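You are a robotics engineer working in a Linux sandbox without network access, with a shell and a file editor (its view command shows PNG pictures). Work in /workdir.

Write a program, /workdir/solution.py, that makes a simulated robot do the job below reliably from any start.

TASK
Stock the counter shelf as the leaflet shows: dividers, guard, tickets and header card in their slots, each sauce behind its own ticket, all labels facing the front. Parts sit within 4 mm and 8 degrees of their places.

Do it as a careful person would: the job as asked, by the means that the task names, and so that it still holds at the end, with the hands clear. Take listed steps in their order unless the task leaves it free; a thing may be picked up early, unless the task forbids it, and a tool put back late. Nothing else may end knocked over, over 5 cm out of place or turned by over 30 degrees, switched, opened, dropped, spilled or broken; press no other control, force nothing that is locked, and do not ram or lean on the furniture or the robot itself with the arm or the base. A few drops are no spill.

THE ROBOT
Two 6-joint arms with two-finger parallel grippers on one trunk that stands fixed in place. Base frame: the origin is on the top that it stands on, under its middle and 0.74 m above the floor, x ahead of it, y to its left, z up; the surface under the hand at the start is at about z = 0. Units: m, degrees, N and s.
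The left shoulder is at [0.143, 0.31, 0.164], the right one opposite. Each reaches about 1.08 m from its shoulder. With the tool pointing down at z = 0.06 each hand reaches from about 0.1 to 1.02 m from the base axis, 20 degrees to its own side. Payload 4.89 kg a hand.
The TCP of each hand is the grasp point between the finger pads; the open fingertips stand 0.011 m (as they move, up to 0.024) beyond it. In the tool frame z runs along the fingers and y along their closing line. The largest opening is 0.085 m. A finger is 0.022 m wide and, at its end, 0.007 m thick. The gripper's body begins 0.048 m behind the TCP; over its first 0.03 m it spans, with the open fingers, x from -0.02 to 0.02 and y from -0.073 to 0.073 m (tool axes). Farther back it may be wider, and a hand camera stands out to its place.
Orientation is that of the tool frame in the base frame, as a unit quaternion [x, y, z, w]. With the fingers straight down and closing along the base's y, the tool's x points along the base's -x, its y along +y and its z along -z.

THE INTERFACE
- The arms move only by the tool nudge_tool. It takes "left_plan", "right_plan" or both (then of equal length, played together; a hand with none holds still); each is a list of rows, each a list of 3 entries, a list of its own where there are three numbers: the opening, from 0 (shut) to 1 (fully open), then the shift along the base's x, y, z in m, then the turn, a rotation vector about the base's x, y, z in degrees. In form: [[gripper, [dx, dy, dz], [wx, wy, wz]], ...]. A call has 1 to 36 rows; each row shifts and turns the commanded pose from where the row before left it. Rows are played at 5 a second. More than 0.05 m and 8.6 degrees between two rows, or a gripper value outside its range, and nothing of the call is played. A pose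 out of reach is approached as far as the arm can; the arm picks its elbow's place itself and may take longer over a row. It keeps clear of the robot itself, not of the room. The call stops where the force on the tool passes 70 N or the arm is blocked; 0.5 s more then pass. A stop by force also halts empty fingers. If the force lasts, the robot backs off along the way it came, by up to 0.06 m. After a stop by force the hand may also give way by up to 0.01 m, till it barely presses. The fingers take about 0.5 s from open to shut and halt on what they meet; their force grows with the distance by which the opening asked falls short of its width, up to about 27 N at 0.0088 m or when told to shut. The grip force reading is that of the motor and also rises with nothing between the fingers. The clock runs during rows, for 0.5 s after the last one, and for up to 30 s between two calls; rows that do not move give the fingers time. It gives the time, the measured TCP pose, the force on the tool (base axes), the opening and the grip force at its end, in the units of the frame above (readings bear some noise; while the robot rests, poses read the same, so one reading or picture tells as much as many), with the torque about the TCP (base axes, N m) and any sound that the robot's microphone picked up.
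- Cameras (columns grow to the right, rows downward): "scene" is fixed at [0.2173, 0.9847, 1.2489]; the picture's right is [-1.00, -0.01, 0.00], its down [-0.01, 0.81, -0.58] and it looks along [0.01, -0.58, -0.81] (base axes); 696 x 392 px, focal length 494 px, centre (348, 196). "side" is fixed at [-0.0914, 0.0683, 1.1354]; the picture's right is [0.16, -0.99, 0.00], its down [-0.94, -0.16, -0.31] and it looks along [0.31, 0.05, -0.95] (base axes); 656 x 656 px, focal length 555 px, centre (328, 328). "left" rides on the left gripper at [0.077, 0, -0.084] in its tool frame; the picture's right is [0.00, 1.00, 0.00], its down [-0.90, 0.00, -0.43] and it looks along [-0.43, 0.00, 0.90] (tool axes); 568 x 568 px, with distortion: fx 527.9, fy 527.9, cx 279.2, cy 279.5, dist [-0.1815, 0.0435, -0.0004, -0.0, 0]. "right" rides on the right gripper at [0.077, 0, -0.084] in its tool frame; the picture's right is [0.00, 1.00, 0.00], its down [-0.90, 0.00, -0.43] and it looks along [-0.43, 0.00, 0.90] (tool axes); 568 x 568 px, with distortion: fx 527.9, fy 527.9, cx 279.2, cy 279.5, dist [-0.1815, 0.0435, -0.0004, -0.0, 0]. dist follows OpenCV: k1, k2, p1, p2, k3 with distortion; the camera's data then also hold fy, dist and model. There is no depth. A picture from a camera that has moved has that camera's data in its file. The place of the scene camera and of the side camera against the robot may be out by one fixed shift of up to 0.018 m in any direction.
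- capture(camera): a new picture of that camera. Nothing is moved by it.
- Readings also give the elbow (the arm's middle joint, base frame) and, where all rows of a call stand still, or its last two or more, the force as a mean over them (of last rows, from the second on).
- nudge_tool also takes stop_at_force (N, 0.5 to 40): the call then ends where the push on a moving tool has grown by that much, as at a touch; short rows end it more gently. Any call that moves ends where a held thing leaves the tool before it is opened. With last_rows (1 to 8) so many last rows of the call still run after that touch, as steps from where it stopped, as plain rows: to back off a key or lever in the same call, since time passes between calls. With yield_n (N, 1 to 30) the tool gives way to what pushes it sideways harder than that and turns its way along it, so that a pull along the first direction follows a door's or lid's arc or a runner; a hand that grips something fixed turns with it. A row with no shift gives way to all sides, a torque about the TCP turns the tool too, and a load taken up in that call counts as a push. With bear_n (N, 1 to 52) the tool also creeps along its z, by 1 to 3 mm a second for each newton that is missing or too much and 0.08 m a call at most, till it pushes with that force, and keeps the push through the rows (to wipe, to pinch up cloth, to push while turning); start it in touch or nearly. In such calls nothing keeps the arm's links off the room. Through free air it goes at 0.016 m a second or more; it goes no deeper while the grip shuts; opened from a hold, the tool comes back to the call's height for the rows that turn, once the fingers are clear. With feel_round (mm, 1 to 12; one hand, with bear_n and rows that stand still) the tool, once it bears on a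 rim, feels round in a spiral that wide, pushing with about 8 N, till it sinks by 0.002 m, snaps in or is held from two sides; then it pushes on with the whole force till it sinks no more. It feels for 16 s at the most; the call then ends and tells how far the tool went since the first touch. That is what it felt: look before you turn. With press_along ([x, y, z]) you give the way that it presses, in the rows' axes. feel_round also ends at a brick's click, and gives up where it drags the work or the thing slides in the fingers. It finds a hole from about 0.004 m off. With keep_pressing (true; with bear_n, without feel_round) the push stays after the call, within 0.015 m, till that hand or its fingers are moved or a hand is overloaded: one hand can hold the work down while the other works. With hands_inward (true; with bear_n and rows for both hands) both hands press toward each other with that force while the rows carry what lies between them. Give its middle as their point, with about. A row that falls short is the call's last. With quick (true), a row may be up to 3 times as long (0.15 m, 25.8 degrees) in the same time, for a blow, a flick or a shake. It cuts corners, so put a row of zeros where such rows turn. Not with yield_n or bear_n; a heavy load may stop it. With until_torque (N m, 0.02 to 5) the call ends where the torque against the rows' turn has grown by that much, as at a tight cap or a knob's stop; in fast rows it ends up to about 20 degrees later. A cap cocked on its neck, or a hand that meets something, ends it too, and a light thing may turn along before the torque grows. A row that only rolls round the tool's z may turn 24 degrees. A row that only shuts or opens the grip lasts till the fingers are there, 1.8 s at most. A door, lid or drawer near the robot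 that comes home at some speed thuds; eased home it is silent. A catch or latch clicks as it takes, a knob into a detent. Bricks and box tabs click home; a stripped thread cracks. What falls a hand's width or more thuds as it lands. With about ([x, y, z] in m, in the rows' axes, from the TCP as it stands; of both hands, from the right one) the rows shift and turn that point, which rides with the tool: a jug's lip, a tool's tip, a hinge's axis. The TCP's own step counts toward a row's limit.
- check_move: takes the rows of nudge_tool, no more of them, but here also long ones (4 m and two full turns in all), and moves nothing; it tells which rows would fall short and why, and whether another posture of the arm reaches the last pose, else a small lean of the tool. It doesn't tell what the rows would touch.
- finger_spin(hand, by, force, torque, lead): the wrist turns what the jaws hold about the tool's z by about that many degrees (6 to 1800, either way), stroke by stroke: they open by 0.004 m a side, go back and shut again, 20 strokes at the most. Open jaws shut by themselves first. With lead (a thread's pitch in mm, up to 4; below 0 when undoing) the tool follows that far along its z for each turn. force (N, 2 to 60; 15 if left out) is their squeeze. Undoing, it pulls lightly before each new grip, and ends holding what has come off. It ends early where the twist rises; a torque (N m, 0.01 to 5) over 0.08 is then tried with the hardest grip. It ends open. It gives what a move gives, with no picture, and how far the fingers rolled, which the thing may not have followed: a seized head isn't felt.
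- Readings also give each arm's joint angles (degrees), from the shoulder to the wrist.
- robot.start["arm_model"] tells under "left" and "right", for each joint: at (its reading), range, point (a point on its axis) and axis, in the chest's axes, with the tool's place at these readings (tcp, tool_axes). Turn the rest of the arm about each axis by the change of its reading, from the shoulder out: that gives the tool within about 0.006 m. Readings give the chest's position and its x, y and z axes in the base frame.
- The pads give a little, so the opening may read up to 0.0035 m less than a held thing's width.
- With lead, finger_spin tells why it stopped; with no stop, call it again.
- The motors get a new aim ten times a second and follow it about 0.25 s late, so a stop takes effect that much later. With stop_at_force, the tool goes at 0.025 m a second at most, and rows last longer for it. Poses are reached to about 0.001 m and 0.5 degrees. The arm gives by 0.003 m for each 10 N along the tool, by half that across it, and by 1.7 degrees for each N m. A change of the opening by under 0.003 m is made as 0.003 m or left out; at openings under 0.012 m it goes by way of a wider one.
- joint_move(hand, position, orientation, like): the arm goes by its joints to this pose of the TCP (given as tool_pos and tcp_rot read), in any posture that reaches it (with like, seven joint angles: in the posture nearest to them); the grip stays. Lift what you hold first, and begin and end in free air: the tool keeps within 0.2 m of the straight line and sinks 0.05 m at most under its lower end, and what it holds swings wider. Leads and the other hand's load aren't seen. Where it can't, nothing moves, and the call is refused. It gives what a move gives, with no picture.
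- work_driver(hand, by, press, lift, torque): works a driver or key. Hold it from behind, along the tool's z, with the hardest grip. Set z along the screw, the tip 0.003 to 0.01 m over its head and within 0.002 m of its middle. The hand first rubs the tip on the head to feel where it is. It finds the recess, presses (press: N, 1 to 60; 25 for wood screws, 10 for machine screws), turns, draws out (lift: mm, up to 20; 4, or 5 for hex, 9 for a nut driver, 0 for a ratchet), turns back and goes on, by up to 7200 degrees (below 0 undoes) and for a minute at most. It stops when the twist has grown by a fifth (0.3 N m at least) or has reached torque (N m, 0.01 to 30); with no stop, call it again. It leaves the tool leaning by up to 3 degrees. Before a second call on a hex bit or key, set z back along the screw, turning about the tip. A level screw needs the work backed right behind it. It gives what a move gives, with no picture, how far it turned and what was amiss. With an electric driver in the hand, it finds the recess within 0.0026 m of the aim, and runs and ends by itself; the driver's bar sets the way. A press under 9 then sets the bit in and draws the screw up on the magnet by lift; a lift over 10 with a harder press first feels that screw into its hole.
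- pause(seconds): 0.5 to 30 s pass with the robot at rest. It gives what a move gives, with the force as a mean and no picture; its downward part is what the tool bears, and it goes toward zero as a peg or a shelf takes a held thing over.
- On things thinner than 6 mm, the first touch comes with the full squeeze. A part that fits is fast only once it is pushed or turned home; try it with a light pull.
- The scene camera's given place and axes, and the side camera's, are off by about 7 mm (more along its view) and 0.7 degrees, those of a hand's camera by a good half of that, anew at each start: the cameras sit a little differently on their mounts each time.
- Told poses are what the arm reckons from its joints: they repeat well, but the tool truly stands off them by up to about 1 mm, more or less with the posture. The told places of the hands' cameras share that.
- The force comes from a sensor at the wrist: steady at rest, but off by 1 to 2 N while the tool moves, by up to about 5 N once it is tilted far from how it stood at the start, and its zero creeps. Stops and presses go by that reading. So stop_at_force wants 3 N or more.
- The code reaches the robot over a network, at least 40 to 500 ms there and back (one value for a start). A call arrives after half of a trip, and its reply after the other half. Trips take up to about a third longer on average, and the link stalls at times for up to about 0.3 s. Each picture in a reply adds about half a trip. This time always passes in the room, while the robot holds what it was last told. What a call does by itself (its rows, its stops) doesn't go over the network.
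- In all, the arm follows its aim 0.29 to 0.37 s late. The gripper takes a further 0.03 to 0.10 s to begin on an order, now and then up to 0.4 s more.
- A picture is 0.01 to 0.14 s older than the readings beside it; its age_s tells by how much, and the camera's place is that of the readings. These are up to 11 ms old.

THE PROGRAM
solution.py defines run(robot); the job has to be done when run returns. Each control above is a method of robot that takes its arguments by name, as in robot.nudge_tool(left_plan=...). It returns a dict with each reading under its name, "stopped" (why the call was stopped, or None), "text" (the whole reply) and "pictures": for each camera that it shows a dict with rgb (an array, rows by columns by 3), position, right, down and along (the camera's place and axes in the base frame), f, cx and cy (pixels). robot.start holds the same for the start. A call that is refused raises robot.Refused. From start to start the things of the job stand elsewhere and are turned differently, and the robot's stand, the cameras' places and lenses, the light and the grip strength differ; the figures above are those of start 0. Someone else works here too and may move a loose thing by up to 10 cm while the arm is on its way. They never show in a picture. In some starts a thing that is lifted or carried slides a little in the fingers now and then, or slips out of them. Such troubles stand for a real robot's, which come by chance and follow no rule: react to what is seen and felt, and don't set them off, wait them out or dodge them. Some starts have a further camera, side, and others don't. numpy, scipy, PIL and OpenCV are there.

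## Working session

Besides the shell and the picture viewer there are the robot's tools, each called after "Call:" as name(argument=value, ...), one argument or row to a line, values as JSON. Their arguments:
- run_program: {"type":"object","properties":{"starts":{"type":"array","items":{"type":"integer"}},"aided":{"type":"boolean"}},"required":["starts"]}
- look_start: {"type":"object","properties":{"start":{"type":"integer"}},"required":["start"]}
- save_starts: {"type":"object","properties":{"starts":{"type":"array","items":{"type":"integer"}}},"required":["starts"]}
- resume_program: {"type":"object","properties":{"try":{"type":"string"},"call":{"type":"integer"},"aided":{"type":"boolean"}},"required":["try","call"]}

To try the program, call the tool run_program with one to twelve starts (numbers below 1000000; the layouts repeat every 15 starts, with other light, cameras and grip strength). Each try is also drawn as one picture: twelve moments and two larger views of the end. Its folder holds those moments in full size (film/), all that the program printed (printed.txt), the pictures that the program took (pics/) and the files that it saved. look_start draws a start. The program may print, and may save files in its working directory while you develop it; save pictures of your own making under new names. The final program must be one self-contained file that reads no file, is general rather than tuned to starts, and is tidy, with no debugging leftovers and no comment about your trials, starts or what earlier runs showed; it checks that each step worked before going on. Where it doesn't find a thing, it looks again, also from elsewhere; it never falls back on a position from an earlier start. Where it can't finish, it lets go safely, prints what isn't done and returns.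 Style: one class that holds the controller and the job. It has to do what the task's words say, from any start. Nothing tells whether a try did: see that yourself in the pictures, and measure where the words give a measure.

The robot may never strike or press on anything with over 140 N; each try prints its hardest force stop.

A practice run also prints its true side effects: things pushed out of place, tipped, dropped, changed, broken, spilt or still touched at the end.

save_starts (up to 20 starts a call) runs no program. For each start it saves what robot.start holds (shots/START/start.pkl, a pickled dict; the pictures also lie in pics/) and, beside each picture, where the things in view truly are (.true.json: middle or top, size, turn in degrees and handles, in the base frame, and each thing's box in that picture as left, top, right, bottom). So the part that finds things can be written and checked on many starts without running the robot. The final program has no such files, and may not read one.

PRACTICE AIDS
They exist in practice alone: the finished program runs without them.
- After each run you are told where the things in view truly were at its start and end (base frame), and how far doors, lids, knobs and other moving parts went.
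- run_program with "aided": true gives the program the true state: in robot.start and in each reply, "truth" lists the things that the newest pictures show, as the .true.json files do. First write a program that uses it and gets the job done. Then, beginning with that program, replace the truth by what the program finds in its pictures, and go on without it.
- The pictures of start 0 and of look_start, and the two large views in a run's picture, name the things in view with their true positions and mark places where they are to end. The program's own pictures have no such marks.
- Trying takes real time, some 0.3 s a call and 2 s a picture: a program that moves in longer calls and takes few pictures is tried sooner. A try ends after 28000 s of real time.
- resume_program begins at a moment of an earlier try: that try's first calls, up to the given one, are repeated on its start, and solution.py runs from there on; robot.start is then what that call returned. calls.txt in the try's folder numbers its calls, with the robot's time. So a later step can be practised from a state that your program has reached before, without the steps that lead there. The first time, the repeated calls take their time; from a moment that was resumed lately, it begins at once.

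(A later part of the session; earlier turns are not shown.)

```bash
cd /workdir; cat src/63_move* src/64_look* src/65_survey*
```

```text
    # ---- moving

    def rows(self, hand, poses, opening):
        steps = [step_between(a, b) for a, b in zip([self.aim[hand], *poses], poses)]
        return [[opening / FULL_OPENING, (move / 1000).round(7).tolist(), spin.round(5).tolist()] for move, spin in steps]

    def accepts(self, hand, ways, opening):
        """Whether the robot finds nothing against some ways of postures, one after the other."""
        poses = []
        for way in (paced(hand, way) for way in ways):
            count = min(len(way), 36 // len(ways))
            poses.extend(way[len(way) * np.arange(1, count + 1) // count - 1])
        try:
            return 'short' not in self.robot.check_move(**{hand + '_plan': self.rows(hand, poses, opening)})['text']
        except self.robot.Refused:
            return False

    def play(self, hand, poses, rest=2, **options):
        """Lead a hand through poses, one a row. Tells whether it came through without a stop."""
        rows = self.rows(hand, [*poses] + [poses[-1]] * rest, self.grip[hand])
        self.aim[hand] = poses[-1]
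        for first in range(0, len(rows), 36):
            self.reply = self.robot.nudge_tool(**{hand + '_plan': rows[first:first + 36]}, **options)
            stopped = self.reply['stopped'] or 'out of reach' in self.reply['text']
            if stopped:
                self.aim[hand] = self.tool(hand)
            if self.load[hand]:
                thing, grasp = self.load[hand]
                thing.pose = self.tool(hand) @ invert(grasp)
                if 'left the tool' in self.reply['text'] or not self.holds(hand, thing):
                    self.load[hand] = None
                    raise RuntimeError(f'the {thing.name} has slipped out of the fingers')
            if stopped:
                return False
        return True

    def follow(self, hand, ways):
        """Go along the first of some ways of postures that the robot accepts. Tells whether the hand arrived."""
        joints = next((way for way in islice(ways, 5) if self.accepts(hand, [way], self.grip[hand])), None)
        if joints is None:
            return False
        self.last_way[hand], poses = joints, paced(hand, joints)
        for rest in (poses, poses[-1:], poses[-1:]):
            if not self.play(hand, rest):
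                return False
            move, spin = np.linalg.norm(step_between(self.tool(hand), poses[-1]), axis=1)
            if move < 1.8 and spin < 1:
                return True
        # The hand rests off its aim, as it may after a stop at speed: reckon anew from where it is.
        self.aim[hand] = self.tool(hand)
        return move < 6 and spin < 3

    def posture(self, hand):
        joints = joints_for(hand, self.aim[hand])
        return joints if np.isfinite(joints).all() else self.joints(hand)

    def setting(self, hand):
        return dict(opening=max(self.grip[hand], self.opening(hand)), load=self.load[hand])

    def travel(self, hand, pose):
        return self.follow(hand, self.routes(hand, self.aim[hand], pose, **self.setting(hand)))

    def creep(self, hand, pose, force=5, step=5.0):
        """Go straight to a pose, but stop at a touch. Tells whether the way was free."""
        return self.play(hand, line(self.aim[hand], pose, step, 2), stop_at_force=force)

    def approach(self, hand, pose):
        """Come down to a pose in short steps, each making up for the play in the joints that the last one showed."""
        move, spin = np.zeros(3), np.zeros(3)
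        for height in (9, 6, 4, 2, 0):
            wanted = shift(z=height) @ pose
            aim = turn(*spin) @ wanted
            aim[:3, 3] = wanted[:3, 3] + move
            if not self.creep(hand, aim, 4):
                return False
            short = step_between(self.tool(hand), wanted)
            move, spin = move + short[0] * [1, 1, 0], spin + short[1]
        return True

    def rise(self, hand):
        """Go straight up until the hand is clear of everything."""
        way = self.way_up(hand, self.aim[hand], **self.setting(hand))
        if len(way) > 1:
            self.creep(hand, skeleton(hand, way[-1])[3], 12)

    def set_grip(self, hand, opening):
        if self.grip[hand] != opening:
            self.grip[hand] = opening
            self.play(hand, [self.aim[hand]], rest=4)

    def park(self, hand):
        """Bring an arm out of the way; where no way leads there, it first goes back the way it came."""
        goal, back, setting = self.parking(hand), self.last_way[hand], self.setting(hand)
        for _ in range(2):
            up = self.way_up(hand, self.aim[hand], **setting)
            if np.abs(up[0] - goal).max() < 3 or self.follow(
                    hand, (np.r_[up, across] for across in self.crossings(hand, up[-1], goal, **setting))):
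                return
            if back is not None and np.abs(back[-1] - up[0]).max() < 12 and self.room(hand, back, **setting).min() > SEATED:
                self.follow(hand, [np.r_[up[:1], back[::-1]]])
        raise RuntimeError(f'the {hand} arm cannot get out of the way')
    # ---- looking

    def picture(self, hand):
        shot = self.robot.capture(camera=hand)['pictures'][hand]
        camera = np.eye(4)
        camera[:3] = np.c_[shot['right'], shot['down'], shot['along'], 1000 * np.array(shot['position'])]
        view = SimpleNamespace(rgb=shot['rgb'], smooth=cv2.GaussianBlur(shot['rgb'].astype(np.float32), (0, 0), 0.7),
                               tool=self.tool(hand), camera=camera, mount=self.mount[hand], lens=shot['dist'],
                               focal=shot['f'], centre=np.array([shot['cx'], shot['cy']]))
        spheres = []
        for arm in HANDS:
            links, fingers = arm_spheres(arm, self.joints(arm)) * [1, 1, 1, 0.92], hand_spheres(round(self.opening(arm)))
            if arm == hand:
                links, fingers = links[:21], fingers[fingers[:, 0] < 40]
            spheres += [links, carry(self.tool(arm), fingers + [0, 0, 0, 2.5 if view.mount.any() else 5])]
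        view.open = open_pixels(view, np.concatenate(spheres))
        view.white = np.percentile(view.smooth[view.open > 0].mean(1), 85)
        return view

    def glance(self, hand, target):
        """Turn the wrist alone until its camera faces a point, and take a picture."""
        now = self.posture(hand)
        wrists = np.array(list(product(range(0, 141, 5), range(30, 151, 5), range(-165, 166, 15))))
        joints = np.c_[np.tile(now[:3], (len(wrists), 1)), wrists]
        poses = skeleton(hand, joints)[3]
        eyes = poses @ CAMERA @ turn(y=6)
        astray = unit(target - eyes[:, :3, 3]) - eyes[:, :3, 2]
        cost = 100 * dot(astray, astray) + poses[:, 2, 1] ** 2 + (1 + poses[:, 2, 2]) ** 2 + ((wrists[:, 2] - now[5]) / 500) ** 2
        for goal in joints[np.argsort(cost)[:40]]:
            way = np.r_[[now], joint_line(now, goal)]
            room = self.room(hand, way, **self.setting(hand))
            if room.min() >= min(room[0], ROOMY / 2) and self.follow(hand, [way]):
                break
        return self.picture(hand)

    def blocked(self, hand, joints, target, skip):
        """For which postures something stands between the hand's camera and a point."""
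        eyes = (skeleton(hand, joints)[3] @ CAMERA)[:, :3, 3]
        hidden = np.zeros(len(eyes), bool)
        for links in (arm_spheres(hand, joints)[:, :21], arm_spheres(OTHER[hand], self.joints(OTHER[hand]))):
            hidden |= (segment_distance(links[..., :3], eyes[:, None], target) < links[..., 3] + 15).any(1)
        for thing in self.things:
            if thing is not skip:
                back = invert(thing.pose)
                hidden |= hides(thing.kind, apply(back, eyes), apply(back, target))
        return hidden

    def face(self, hand, target, distance, yaws, slant=CAMERA_SLANT, subject=None, idle=None):
        """Bring a camera to face a point from about this distance and slant, along one of some yaws; tells whether
        it did. The subject does not count as hiding the point; idle is a posture that the other arm needs next."""
        self.rise(hand)
        self.set_grip(hand, FULL_OPENING)
        wishes = np.array(list(product(range(-180, 180, 15), (-20, -10, 0, 10), (1, 1.25, 1.6))), float)
        wishes[:, 0] += yaws[0]
        poses = np.array([gaze(target, yaw, slant + more, distance * times) for yaw, more, times in wishes])
        joints = joints_for(hand, poses)
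        room = self.room(hand, joints, high=True, **self.setting(hand))
        if idle is not None:
            room = np.minimum(room, self.room(hand, joints, idle=idle, **self.setting(hand)))
        fits = room > ROOMY / 2
        wishes, poses, joints = wishes[fits], poses[fits], joints[fits]
        cost = np.abs(wishes[:, 1]) / 12 + 4 * wishes[:, 2] + np.abs(joints - self.posture(hand)).max(1, initial=0) / 150
        cost += 5 * self.blocked(hand, joints, target, subject) + np.abs(wrap(wishes[:, :1] - yaws)).min(1) / 25
        for _ in range(min(len(cost), 8)):
            pose = poses[cost.argmin()]
            if self.travel(hand, pose):
                return True
            cost += 5 * (np.linalg.norm(poses[:, :3, 3] - pose[:3, 3], axis=1) < 90)
        return False

    def look_round(self, thing, point, distance, yaws, slant=CAMERA_SLANT, far_hand=False):
        """Pictures of a point of a thing along each of some yaws of the thing, by the nearer hand or the other."""
        target = apply(thing.pose, point)
        hand = 'left' if (target[1] > 0) != far_hand else 'right'
        self.park(OTHER[hand])
        shoot = self.shelf_picture if thing is self.shelf else self.picture
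        return [shoot(hand) for yaw in yaws if self.face(hand, target, distance, [yaw_of(thing.pose) + yaw], slant, thing)]

    def refit(self, views, thing, spread, reach=8, pivot=(0, 0, 0)):
        """Fit a thing to views; gives the share of its edges that match, or 0 where too few show."""
        (count, match), = fit(views, [thing], self.things, spread, reach, pivot) if views else [(0, 0)]
        return match if count > 10 else 0.0

    def shelf_picture(self, hand):
        """A picture, with its camera and tool shifted so that the shelf shows where it is known to be."""
        view, known = self.picture(hand), self.shelf.pose
        match = self.refit([view], self.shelf, [2, 2, 2, 0.1, 0.1, 0.4], 12, (0, 0, 60))
        error, self.shelf.pose = known @ invert(self.shelf.pose), known
        if match > 0.3:
            view.camera, view.tool = error @ view.camera, error @ view.tool
        return view

    def calibrate(self, hand):
        """Learn how a hand's camera sits, from the shelf as it shows from all round."""
        self.park(OTHER[hand])
        heading = yaw_of(self.shelf.pose)
        posts = (0, 340, 135), (60, 215, 75), (0, 300, 0), (-60, 215, -75), (0, 340, -135)
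        views = [self.picture(hand) for y, distance, yaw in posts
                 if self.face(hand, apply(self.shelf.pose, [-15, y, 60]), distance, [heading + yaw], subject=self.shelf)]
        require(len(views) > 2, 'too few views of the shelf')
        for reach in (12, 0):
            (_, match), = fit(views, [self.shelf], self.things, [3, 3, 0.2, 0.02, 0.02, 0.5], reach, calibrate=True)
        require(match > 0.5, 'cannot make out the shelf')
    # ---- taking stock of the counter

    def riders(self, fixture):
        return [thing for thing in self.things if stands_on(fixture, thing)]

    def move_with_riders(self, fixture, pose):
        move = pose @ invert(fixture.pose)
        for thing in self.riders(fixture) + [fixture]:
            thing.pose = move @ thing.pose

    def find_fixture(self, kind, views):
        parts, yaws, least = SOUGHT[kind]
        others = [fixture for fixture in self.fixture.values() if fixture.kind != kind]
        scores = plan_scores(without(views, others), parts, yaws)
        for score, pose in plan_peaks(scores, yaws, 4, 60):
            thing = new_thing(kind, pose @ parts[0][1])
            if kind == 'shelf':
                for mount in self.mount.values():
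                    mount[:] = 0
                (count, match), = fit(views, [thing], [], [4, 4, 0.3, 0, 0, 1], 12, calibrate=True)
            else:
                (count, match), = fit(views, [thing], others, [8, 8, 0, 0, 0, 2], 16)
            if score > 0.8 * scores.max() and count > 300 and match > least:
                return thing
        return None

    def find_jars(self, views, kind, count, middle, radius):
        """Up to so many upright jars of a kind within a radius of a point, at its level."""
        found = []
        for score, pose in jar_peaks(views, kind, count + 2, middle, radius):
            jar = new_thing(kind, pose)
            if middle[2] < 10:
                jar.pose[2, 3] = 4 * stands_on(self.fixture['tray'], jar)
            if score > 0.05 and all(distance_to(other, pose[:3, 3] + 20 * UP) > 12 for other in self.things if other.kind in JARS):
                found.append((score, self.refit(views, jar, [5, 5, 0, 0, 0, 0], 10), jar))
        return [jar for score, match, jar in sorted(found, key=lambda one: -one[0] * one[1]) if match > 0.42][:count]

    def find_sauces(self, views):
        """Find anew the sauces that are not on the shelf yet, on the tray or near it. Tells whether all are there."""
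        self.things = [thing for thing in self.things if thing.kind not in JARS or stands_on(self.shelf, thing)]
        views = without(views, [self.shelf, self.fixture['leaflet']])
        for kind in SAUCES:
            for radius in (150, 300):
                if self.missing(kind):
                    self.things += self.find_jars(views, kind, self.missing(kind), apply(self.fixture['tray'].pose, 4 * UP), radius)
        return not any(map(self.missing, SAUCES))

    def missing(self, name):
        return len(self.places[name]) - sum(thing.name == name for thing in self.things)

    def survey(self):
        """Find everything from high above. The shoulders keep still until it is known what stands round them."""
        def rise(lean, elbow):
            for hand in HANDS:
                now = self.posture(hand)
                self.follow(hand, [np.r_[[now], joint_line(now, np.r_[now[0], lean, elbow, lean + elbow, 90, now[5]])]])

        def seek(what, finder):
            for lean, elbow, x in ((-4, 50, 400), (-20, 85, 200), (5, 45, 600), (None, None, None)):
                found = finder()
                if found:
                    return found
                require(x, f'cannot find the {what}')
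                rise(lean, elbow)
                views.extend(self.glance(hand, np.array([x, y, 40])) for hand in HANDS for y in (-350, 0, 350))

        rise(*HIGH)
        views = [self.glance(hand, np.array([x, SIDE[hand] * y, 40])) for hand in HANDS
                 for x, y in ((290, 400), (290, 130), (290, -140), (290, -420), (560, -330))]
        for kind in FIXTURES:
            self.fixture[kind] = seek(kind, lambda: self.find_fixture(kind, views))
            self.things.append(self.fixture[kind])
        self.things += [new_thing(kind, self.fixture['rack'].pose @ pose) for kind, pose in SOUGHT['rack'][0][1:]]
        # Which ticket is which is a guess until each is held up and read.
        for ticket, sauce in zip(self.things[-len(SAUCES):], SAUCES):
            ticket.name = sauce + ' ticket'
        self.rack_home = self.fixture['rack'].pose
        seek('sauces', lambda: self.find_sauces(views))

    def read_leaflet(self):
        """Learn from the leaflet's view from above which sauce belongs in which lane."""
        leaflet = self.fixture['leaflet']
        for distance, yaw, far_hand in ((260, 90, False), (340, 120, False), (340, 60, True)):
            views = self.look_round(leaflet, [135, 0, 75], distance, [yaw], 45, far_hand)
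            self.refit(views, leaflet, [6, 1, 2, 0.5, 0, 1.5], 25)
            colours = [colour_at(views, leaflet, [(x + a, y, z + b) for x, y, z in lane for a, b in product((-4, 0, 4), repeat=2)],
                                 self.things) for lane in LEAFLET_LANES]
            lanes = all(colour is not None for colour in colours) and lane_order(colours)
            if lanes:
                self.places = places_for(lanes)
                return
        raise RuntimeError('cannot read the leaflet')

    def review(self, kind, yaws):
        """Close pictures from round the rack or the tray, by which it is found anew."""
        fixture = self.fixture[kind]
        for distance, far_hand in ((330, False), (480, False), (400, True), (330, False)):
            views = self.look_round(fixture, bounds_of(kind)[0] + 25 * UP, distance, yaws, 28, far_hand)
            found = views and self.find_fixture(kind, views)
            if found:
                moved = np.linalg.norm((found.pose - fixture.pose)[:3, 3])
                self.move_with_riders(fixture, found.pose)
                if moved < 30:
                    return views
        raise RuntimeError(f'cannot find the {kind} again')

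    def measure(self, views, thing):
        """Fit a thing near where it was; if it matches poorly, also farther off, and a plate as leaning. Gives the match."""
        known, fits = thing.pose, []
        for way, lean, reach in ((1.5, 1, 12), (3, 4, 25)):
            thing.pose = known
            spread = [way, way, 0.3, lean, 0, 1] if thing.kind in PLATES else [1.7 * way, 1.7 * way, 0.3, 0, 0, 0]
            self.refit(views, thing, spread, reach)
            fits.append((self.refit(views, thing, np.zeros(6), 0) - 0.05 * len(fits), thing.pose))
            if fits[0][0] > 0.65:
                break
        match, thing.pose = max(fits, key=lambda one: one[0])
        return match

    def find_plate(self, views, plate):
        """Measure a plate in its holder, or else in one that was taken to be empty. Tells whether it shows."""
        rack, known = self.fixture['rack'], plate.pose
        holders = [rack.pose @ pose for kind, pose in SOUGHT['rack'][0][1:] if kind == plate.kind]
        for pose in [known] + [pose for pose in holders if not any(stands_at(other, pose) for other in self.riders(rack))]:
            plate.pose = pose
            if self.measure(views, plate) > 0.5:
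                return True
        plate.pose = known
        return False

    def review_rack(self):
        """Measure the rack and the plates in it. Tells whether they all show."""
        views = self.review('rack', (-90, 0, 90, 180))
        return all([self.find_plate(views, plate) for plate in self.riders(self.fixture['rack']) if plate.kind in PLATES])

    def read_ticket(self, ticket, view):
        """Tells whether a ticket can be read. If it is not the one that it was taken for, it trades names with that one."""
        sauce = ticket_sauce(view, ticket, self.things)
        for other in self.things:
            if other.name == f'{sauce} ticket' and not other.done:
                ticket.name, other.name = other.name, ticket.name
                require(other is ticket, f'this is the {ticket.name}')
                return True
        return False

    def read_label(self, jar, views, least=3):
        """Turn a jar, as it is known, to where its label shows, if that is at least so sure. Gives how sure it is."""
        angle, lead = best_turn(sum(label_scores(view, jar, self.things) for view in views))
        if lead >= least:
            jar.pose = jar.pose @ turn(z=angle)
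        return lead

    def review_tray(self):
        """Find the sauces on the tray and which way their labels face."""
        views = self.review('tray', (-135, -45, 45, 135))
        if not self.find_sauces(views):
            views += self.look_round(self.fixture['tray'], 40 * UP, 480, (-90, 0, 90, 180))
            self.find_sauces(views)
        jars = [thing for thing in self.things if thing.kind in JARS and not stands_on(self.shelf, thing)]
        for jar in jars:
            self.refit(views, jar, [3, 3, 0, 0, 0, 0])
        if min([self.read_label(jar, views) for jar in jars], default=9) < 5:
            views += self.look_round(self.fixture['tray'], 40 * UP, 300, (-90, 0, 90, 180), 40)
            for jar in jars:
                self.read_label(jar, views, 0)
```

```bash
cd /workdir; cat src/70_carry* src/80_job* src/90_run*
```

```text
    # ---- taking and placing one thing

    def holds(self, hand, thing):
        return abs(self.opening(hand) - size_of(thing.kind)[1]) < (1.2 if thing.kind in PLATES else 5)

    def grip_on(self, hand, thing, grasp):
        """Come over a thing, check where it is, and shut the fingers on it."""
        self.park(OTHER[hand])
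        self.rise(hand)
        self.set_grip(hand, opening_for(thing.kind))
        way = self.way_up(hand, thing.pose @ grasp, **self.setting(hand))
        require(self.travel(hand, skeleton(hand, way[:6][-1])[3]), f'no way to the {thing.name}')
        views = [self.picture(hand)]
        match = self.refit(views, thing, [1, 1, 0, 0, 0, 0.3], 8) if thing.kind == 'rack' else self.measure(views, thing)
        # A middling match may be that of a neighbour; it only counts once the rack has been looked at again.
        least = 0.3 if thing.kind not in PLATES else 0.45 if any(failed.thing is thing for failed in self.failures) else 0.65
        require(match > least, f'the {thing.name} is not where it was')
        require(self.creep(hand, shift(z=40) @ thing.pose @ grasp, 8) and self.creep(hand, thing.pose @ grasp, 6),
                f'the fingers meet something at the {thing.name}')
        self.set_grip(hand, 0)

    def take(self, hand, thing, grasp):
        self.grip_on(hand, thing, grasp)
        require(self.holds(hand, thing), f'the fingers miss the {thing.name}')
        self.load[hand] = thing, squared(invert(thing.pose) @ self.tool(hand))
        thing.source = self.tool(hand) @ invert(self.load[hand][1])
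        require(self.creep(hand, shift(z=20) @ self.aim[hand], 15), f'the {thing.name} does not come free')

    def let_go(self, hand):
        thing, self.load[hand] = self.load[hand][0], None
        self.set_grip(hand, opening_for(thing.kind))

    def put_back(self, hand):
        """Stand the held thing where it was taken from; if that fails, on what is below it."""
        thing, grasp = self.load[hand]
        home, slot = stand(*thing.source[:2, 3], yaw_of(thing.source), thing.source[2, 3]), 10 * (thing.kind in PLATES)
        if not (self.travel(hand, shift(z=30) @ home @ grasp) and self.approach(hand, shift(z=slot + 4) @ home @ grasp)
                and self.slot_in(hand, home, slot)):
            self.creep(hand, shift(z=-thing.pose[2, 3]) @ self.aim[hand], 4, 2)
        self.let_go(hand)

    def fit_held(self, thing, pose, grasp, own, side):
        """Fit a held thing, from a guess of its pose, to the views of its own hand and of the other. Gives the match."""
        thing.pose = pose
        if thing.kind in PLATES:
            return self.refit([side], thing, [4, 0, 4, 0, 4, 0], 40, (grasp[0, 3], 0, size_of(thing.kind)[2]))
        pivot = 0, 0, grasp[2, 3]
        self.refit([own], thing, [2, 2, 4, 0.2, 0.2, 0], 40, pivot)
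        self.refit([own, side], thing, [1, 1, 1, 0.1, 0.1, 0], 12, pivot)
        if self.refit([side], thing, np.zeros(6), 0) < 0.4:
            self.refit([own, side], thing, [2, 2, 3, 4, 4, 0], 40, pivot)
        return np.mean([self.refit([view], thing, np.zeros(6), 0) for view in (own, side)])

    def sight(self, hand, least):
        """Measure how the held thing sits in the fingers: from above, and from the side with the other hand's camera.
        Tells whether it matches at least so well."""
        thing, grasp = self.load[hand]
        own, side = self.shelf_picture(hand), self.shelf_picture(OTHER[hand])
        guess = own.tool @ (shift(y=finger_offset(own)) @ invert(squared(grasp)) if thing.kind in PLATES else invert(grasp))
        fits = [(self.fit_held(thing, shift(z=-slide) @ guess, grasp, own, side) - slide / 300, thing.pose)
                for slide in (0, SLIDE)]
        match, thing.pose = max(fits, key=lambda one: one[0])
        if thing.kind in JARS:
            self.read_label(thing, [own, side])
        seen = match > least and (thing.kind != 'ticket' or self.read_ticket(thing, side))
        self.load[hand] = thing, invert(thing.pose) @ self.tool(hand) if seen else grasp
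        thing.pose = self.tool(hand) @ invert(self.load[hand][1])
        return seen

    def watch(self, hand, goal):
        """Bring the other hand to where it makes out the held thing."""
        thing, grasp = self.load[hand]
        faces = yaw_of(goal) + np.array([90, -90] if thing.kind in ('divider', 'guard', 'header') else [90])
        distance = 230 + 0.6 * size_of(thing.kind)[0]
        # The guard shows past the header card only from high up.
        slant = 38 if thing.kind == 'guard' else 55
        for farther, aside, lower, least in ((0, 0, 0, 0.57), (60, 25, -10, 0.57), (60, -25, 5, 0.45), (0, 0, -15, 0.3)):
            if self.face(OTHER[hand], thing.pose[:3, 3] + 15 * UP, distance + farther, faces + aside, slant + lower,
                         thing, joints_for(hand, goal @ grasp)) and self.sight(hand, least):
                return
        raise RuntimeError(f'cannot make out the {thing.name}')

    def height(self, hand, goal):
        """How far the held thing is above a pose."""
        return (self.load[hand][0].pose - goal)[2, 3]

    def push_home(self, hand, goal, slot=0):
        """Lower the held thing till it bears, more firmly once it is in a slot of this depth. Tells whether it is down."""
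        for _ in range(4):
            height = self.height(hand, goal)
            free = self.creep(hand, shift(z=-6 - height) @ self.aim[hand], 3 if height > slot - 3 else 8, 1.5)
            if free or self.height(hand, goal) > height - 0.5 or self.height(hand, goal) < 1.5:
                break
        return not free and self.height(hand, goal) < 3.5

    def slot_in(self, hand, goal, slot):
        """Push the held thing home, feeling for the slot if it meets the rim. Tells whether it is down."""
        for feel in (True, True, False):
            if self.push_home(hand, goal, slot):
                return True
            if not feel or self.height(hand, goal) > slot + 4:
                return False
            self.play(hand, [self.aim[hand]], rest=1, bear_n=6, feel_round=3, press_along=[0, 0, -1])
            self.aim[hand] = self.tool(hand)

    def seat_plate(self, hand, goal):
        """Slot a plate in; a divider is then slid to the back wall."""
        plate, grasp = self.load[hand]
        entry = goal @ shift(x=-3) if plate.kind == 'divider' else goal
        down = self.approach(hand, shift(z=RIM[plate.kind] + 3) @ entry @ grasp) and self.slot_in(hand, goal, SLOT[plate.kind])
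        if down and plate.kind == 'divider':
            self.creep(hand, shift(*9 * goal[:3, 0] + 0.5 * UP) @ self.aim[hand], 5, 1)
        return down

    def seat_guard(self, hand, goal):
        """The guard barely fits between the side walls: dip one end, feel for the wall, and slot it in by that measure."""
        guard, grasp = self.load[hand]
        dipped = goal @ shift(-4, 0, RIM['guard'] - 1) @ turn(y=4) @ grasp
        above = shift(z=HOVER + 2) @ dipped
        if not (self.creep(hand, above) and self.creep(hand, dipped, 3, 2)):
            return False
        free = self.creep(hand, shift(*10 * goal[:3, 0]) @ dipped, 3, 0.5)
        gap = SHELF_INSIDE - apply(invert(goal) @ guard.pose, [size_of('guard')[0] / 2, 0, 11])[0]
        self.play(hand, [dipped, dipped, above])
        if free or abs(gap) > 3.5:
            return False
        self.load[hand] = guard, shift(x=-gap) @ grasp
        return self.seat_plate(hand, goal)

    def seat_ticket(self, hand, goal):
        """Find the pocket by leaning the ticket on its back, which stands higher than the pane in front."""
        back, grasp = goal[:3, 1], self.load[hand][1]
        if not (self.approach(hand, goal @ shift(0, -1.2, RIM['ticket'] + 3) @ grasp)
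                and self.creep(hand, shift(z=SLOT['ticket'] + 1.7 - self.height(hand, goal)) @ self.aim[hand], 3, 1)):
            return False
        self.creep(hand, shift(*3.2 * back) @ self.aim[hand], 3, 0.5)
        if not self.creep(hand, shift(z=-7) @ self.aim[hand], 4, 1):
            return False
        self.play(hand, [shift(*-dot(back, (self.load[hand][0].pose - goal)[:3, 3]) * back) @ self.aim[hand]])
        return self.push_home(hand, goal, SLOT['ticket'])

    def seat_jar(self, hand, goal):
        jar, grasp = self.load[hand]
        astray = wrap(yaw_of(jar.pose) - yaw_of(goal))
        goal = goal @ turn(z=astray) if abs(astray) > 15 else goal
        return (self.creep(hand, shift(z=RIM[jar.kind] + 10) @ goal @ grasp) and self.approach(hand, shift(z=14) @ goal @ grasp)
                and self.push_home(hand, goal))

    def check_place(self, thing, views):
        """Measure a thing that stands on the shelf, and note whether it is as it should be. Tells whether it shows."""
        place = min((self.shelf.pose @ place for place in self.places[thing.name]),
                    key=lambda place: np.linalg.norm((place - thing.pose)[:3, 3]))
        if thing.kind in PLATES:
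            thing.pose = place
            match = self.refit(views, thing, [2, 0.3, 2, 1, 1.5, 0.2], 15)
        else:
            thing.pose = stand(*thing.pose[:2, 3], yaw_of(thing.pose), place[2, 3])
            match = self.refit(views, thing, [2, 2, 0, 0, 0, 0], 25)
            self.read_label(thing, views)
        move, spin = step_between(place, thing.pose)
        shows = match > (0.55 if thing.kind in PLATES else 0.45)
        thing.done = shows and np.linalg.norm(move) < 3.2 and np.linalg.norm(spin) < 6
        return shows

    def inspect(self, things):
        """Measure things on the shelf from its front. Tells whether they all show."""
        self.withdraw()
        views = self.look_round(self.shelf, [-20, 0, 70], 330, (50, 0, -50), 42)
        return all([self.check_place(thing, views) for thing in things])

    def deliver(self, plan):
        """Take a thing to its place while the other hand watches."""
        thing, hand, goal, watcher = plan.thing, plan.hand, plan.goal, OTHER[plan.hand]
        hover = shift(z=RIM[thing.kind] + HOVER) @ (goal @ shift(x=-7) if thing.kind == 'divider' else goal)
        seat = {'divider': self.seat_plate, 'header': self.seat_plate, 'guard': self.seat_guard,
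                'ticket': self.seat_ticket}.get(thing.kind, self.seat_jar)
        self.take(hand, thing, plan.grasp)
        require(self.travel(hand, hover @ self.load[hand][1]), f'no way with the {thing.name}')
        for along in (0, 0.9, -0.9, 0, 1.8, -1.8, None):
            require(along is not None, f'the {thing.name} does not go into its place')
            self.watch(hand, goal)
            if seat(hand, goal @ shift(x=along)):
                break
            self.creep(hand, shift(z=-self.height(hand, hover)) @ self.aim[hand], 15)
        self.let_go(hand)
        self.creep(hand, shift(z=RIM[thing.kind] + HOVER) @ self.aim[hand], 8)
        shows = self.check_place(thing, [self.shelf_picture(eye) for eye in (watcher, hand)[:1 + (thing.kind in JARS)]])
        self.park(watcher)
        self.rise(hand)
        require(shows or self.inspect([thing]), f'the {thing.name} does not show in its place')
    # ---- the job

    def goals_for(self, thing):
        """The poses in which a thing may be put next: at the place where it stands, else at a free one."""
        places = [self.shelf.pose @ place for place in self.places[thing.name]]
        free = [pose for pose in places if not any(stands_at(other, pose) for other in self.things if other is not thing)]
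        return [pose for pose in free if stands_at(thing, pose)] or (free[:1] if thing.kind in JARS else free)

    def next_plan(self, things):
        """A plan for the first of some things that has one. A jar may first be stood in its place turned another way."""
        for angle in (0, 60, -60, 120, -120):
            for thing in things:
                for goal in self.goals_for(thing) if thing.kind in JARS or angle == 0 else ():
                    plan = self.plan_carry(thing, goal @ turn(z=angle))
                    if plan:
                        return plan
        return None

    def rack_moves(self):
        """Poses of the rack, the nearest first, that are clear of all else and not far from where it stood at first."""
        rack = self.fixture['rack']
        middle = bounds_of('rack')[0] * [1, 1, 0]
        outline = np.array([(x, y, 4) for x in np.linspace(-153, 153, 21) for y in np.linspace(-22, 217, 17)])
        feet = [(SHOULDER[hand][:2], FOOT - 10) for hand in HANDS] + [(np.zeros(2), 60)]
        others = [thing for thing in self.things if thing is not rack and not stands_on(rack, thing)]

        def room(pose):
            points = apply(pose, outline)
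            return min([distance_to(thing, points).min() for thing in others]
                       + [np.linalg.norm(points[:, :2] - foot, axis=1).min() - radius for foot, radius in feet])

        least = min(room(rack.pose), 6)
        for way, angle, heading in product((12, 20, 28, 36), (0, 8, -8), range(0, 360, 30)):
            pose = shift(*apply(turn(z=heading), [way, 0, 0])) @ rack.pose @ shift(*middle) @ turn(z=angle) @ shift(*-middle)
            if room(pose) >= least and np.linalg.norm(apply(pose - self.rack_home, [middle, 0 * middle]), axis=1).max() < 42:
                yield pose

    def slide_rack(self, plates):
        """Slide the rack a little, by the ribs of an emptied holder, to where a hand gets at these plates."""
        rack, (grasps, costs) = self.fixture['rack'], grasps_of('rack')
        start, best = rack.pose, None
        before = {hand: self.grasp_room(hand, rack, start, grasps) for hand in HANDS}
        usable = [{hand: grasps_of(plate.kind)[0][self.grasp_room(hand, plate, self.goals_for(plate)[0], grasps_of(plate.kind)[0]) > TIGHT]
                   for hand in HANDS} for plate in plates]
        for pose in list(self.rack_moves()):
            self.move_with_riders(rack, pose)
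            rooms = [max(self.grasp_room(hand, plate, plate.pose, good[hand]).max(initial=0) for hand in HANDS)
                     for plate, good in zip(plates, usable)]
            gain = np.clip(np.array(rooms) - TIGHT, 0, 6) ** 0.5
            if gain.sum() > (best[0] + 0.1 if best else 0):
                for hand in HANDS:
                    room = np.minimum(before[hand], self.grasp_room(hand, rack, pose, grasps))
                    if room.max() > TIGHT:
                        best = gain.sum(), pose, hand, grasps[np.argmin(np.where(room > TIGHT, costs + 30 / room, np.inf))]
            self.move_with_riders(rack, start)
        require(best, f'no hand gets at the {plates[0].name}')
        _, pose, hand, grasp = best
        self.grip_on(hand, rack, grasp)
        self.creep(hand, pose @ invert(start) @ self.aim[hand], 20, 2)
        self.move_with_riders(rack, self.tool(hand) @ invert(grasp) if self.opening(hand) > 8 else rack.pose)
        self.move_with_riders(rack, stand(*rack.pose[:2, 3], yaw_of(rack.pose)))
        self.set_grip(hand, opening_for('rack'))

    def withdraw(self):
        """Put down whatever is held and bring both arms out of the way."""
        for hand in sorted(HANDS, key=lambda hand: -self.tool(hand)[2, 3] + 1000 * bool(self.load[hand])):
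            if self.load[hand]:
                self.attempt(self.put_back, hand)
                self.load[hand] = None
            if self.grip[hand] == 0:
                self.set_grip(hand, round(self.opening(hand)) + 12)
            self.rise(hand)
            self.park(hand)

    def recover(self, thing):
        """After a mishap with a thing, find out where it and its fellows are."""
        self.withdraw()
        if stands_on(self.shelf, thing) and self.inspect([thing]):
            return
        thing.pose = thing.pose if thing.source is None else thing.source
        if thing.kind in JARS:
            self.review_tray()
        else:
            require(self.review_rack() or self.review_rack(), f'cannot find the {thing.name}')

    def complete(self, names):
        """Put everything of these names in its place."""
        for _ in range(30):
            for name in names:
                require(not self.missing(name), f'cannot find the {name}')
            things = [thing for name in names for thing in self.things if thing.name == name and not thing.done]
            if not things:
                return
            hopeful = [thing for thing in things if sum(failed.thing.name == thing.name for failed in self.failures) < 6]
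            plan = self.next_plan(hopeful)
            if plan:
                if not self.attempt(self.deliver, plan):
                    self.recover(plan.thing)
                self.failures += [plan] * (not plan.thing.done)
                continue
            self.stalls += 1
            require(hopeful and self.stalls < 7, f'cannot get the {things[0].name} into its place')
            plates = [thing for thing in hopeful if thing.kind in PLATES and stands_on(self.fixture['rack'], thing)]
            if plates and self.attempt(self.slide_rack, plates):
                self.review_rack()
            else:
                self.recover(hopeful[0])
        raise RuntimeError('too many mishaps')

    def attempt(self, step, *arguments):
        """Do a part of the job; tells whether it went through."""
        try:
            step(*arguments)
            return True
        except (RuntimeError, ValueError, cv2.error, self.robot.Refused) as trouble:
            print(f'Trouble: {trouble}.')
            return False

    def prepare(self):
        self.survey()
        for hand in HANDS:
            self.calibrate(hand)
        self.read_leaflet()
        self.review_rack()

    def stock(self):
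        """Go through the leaflet's steps, look the shelf over, and put right what is amiss."""
        for _ in range(3):
            for names in STEPS:
                if names[0] in JARS and set(names) & set(self.undone()):
                    self.review_tray()
                self.complete(names)
            self.inspect([thing for thing in self.things if thing.done])
            if not self.undone():
                return

    def undone(self):
        return [name for name, places in self.places.items()
                if sum(thing.name == name and thing.done for thing in self.things) < len(places)]

    def work(self):
        if self.attempt(self.prepare):
            self.attempt(self.stock)
        self.attempt(self.withdraw)
        print(f'Not done: {", ".join(self.undone())}.' if self.undone() else 'The shelf is stocked.')
def run(robot):
    Stocker(robot).work()
```

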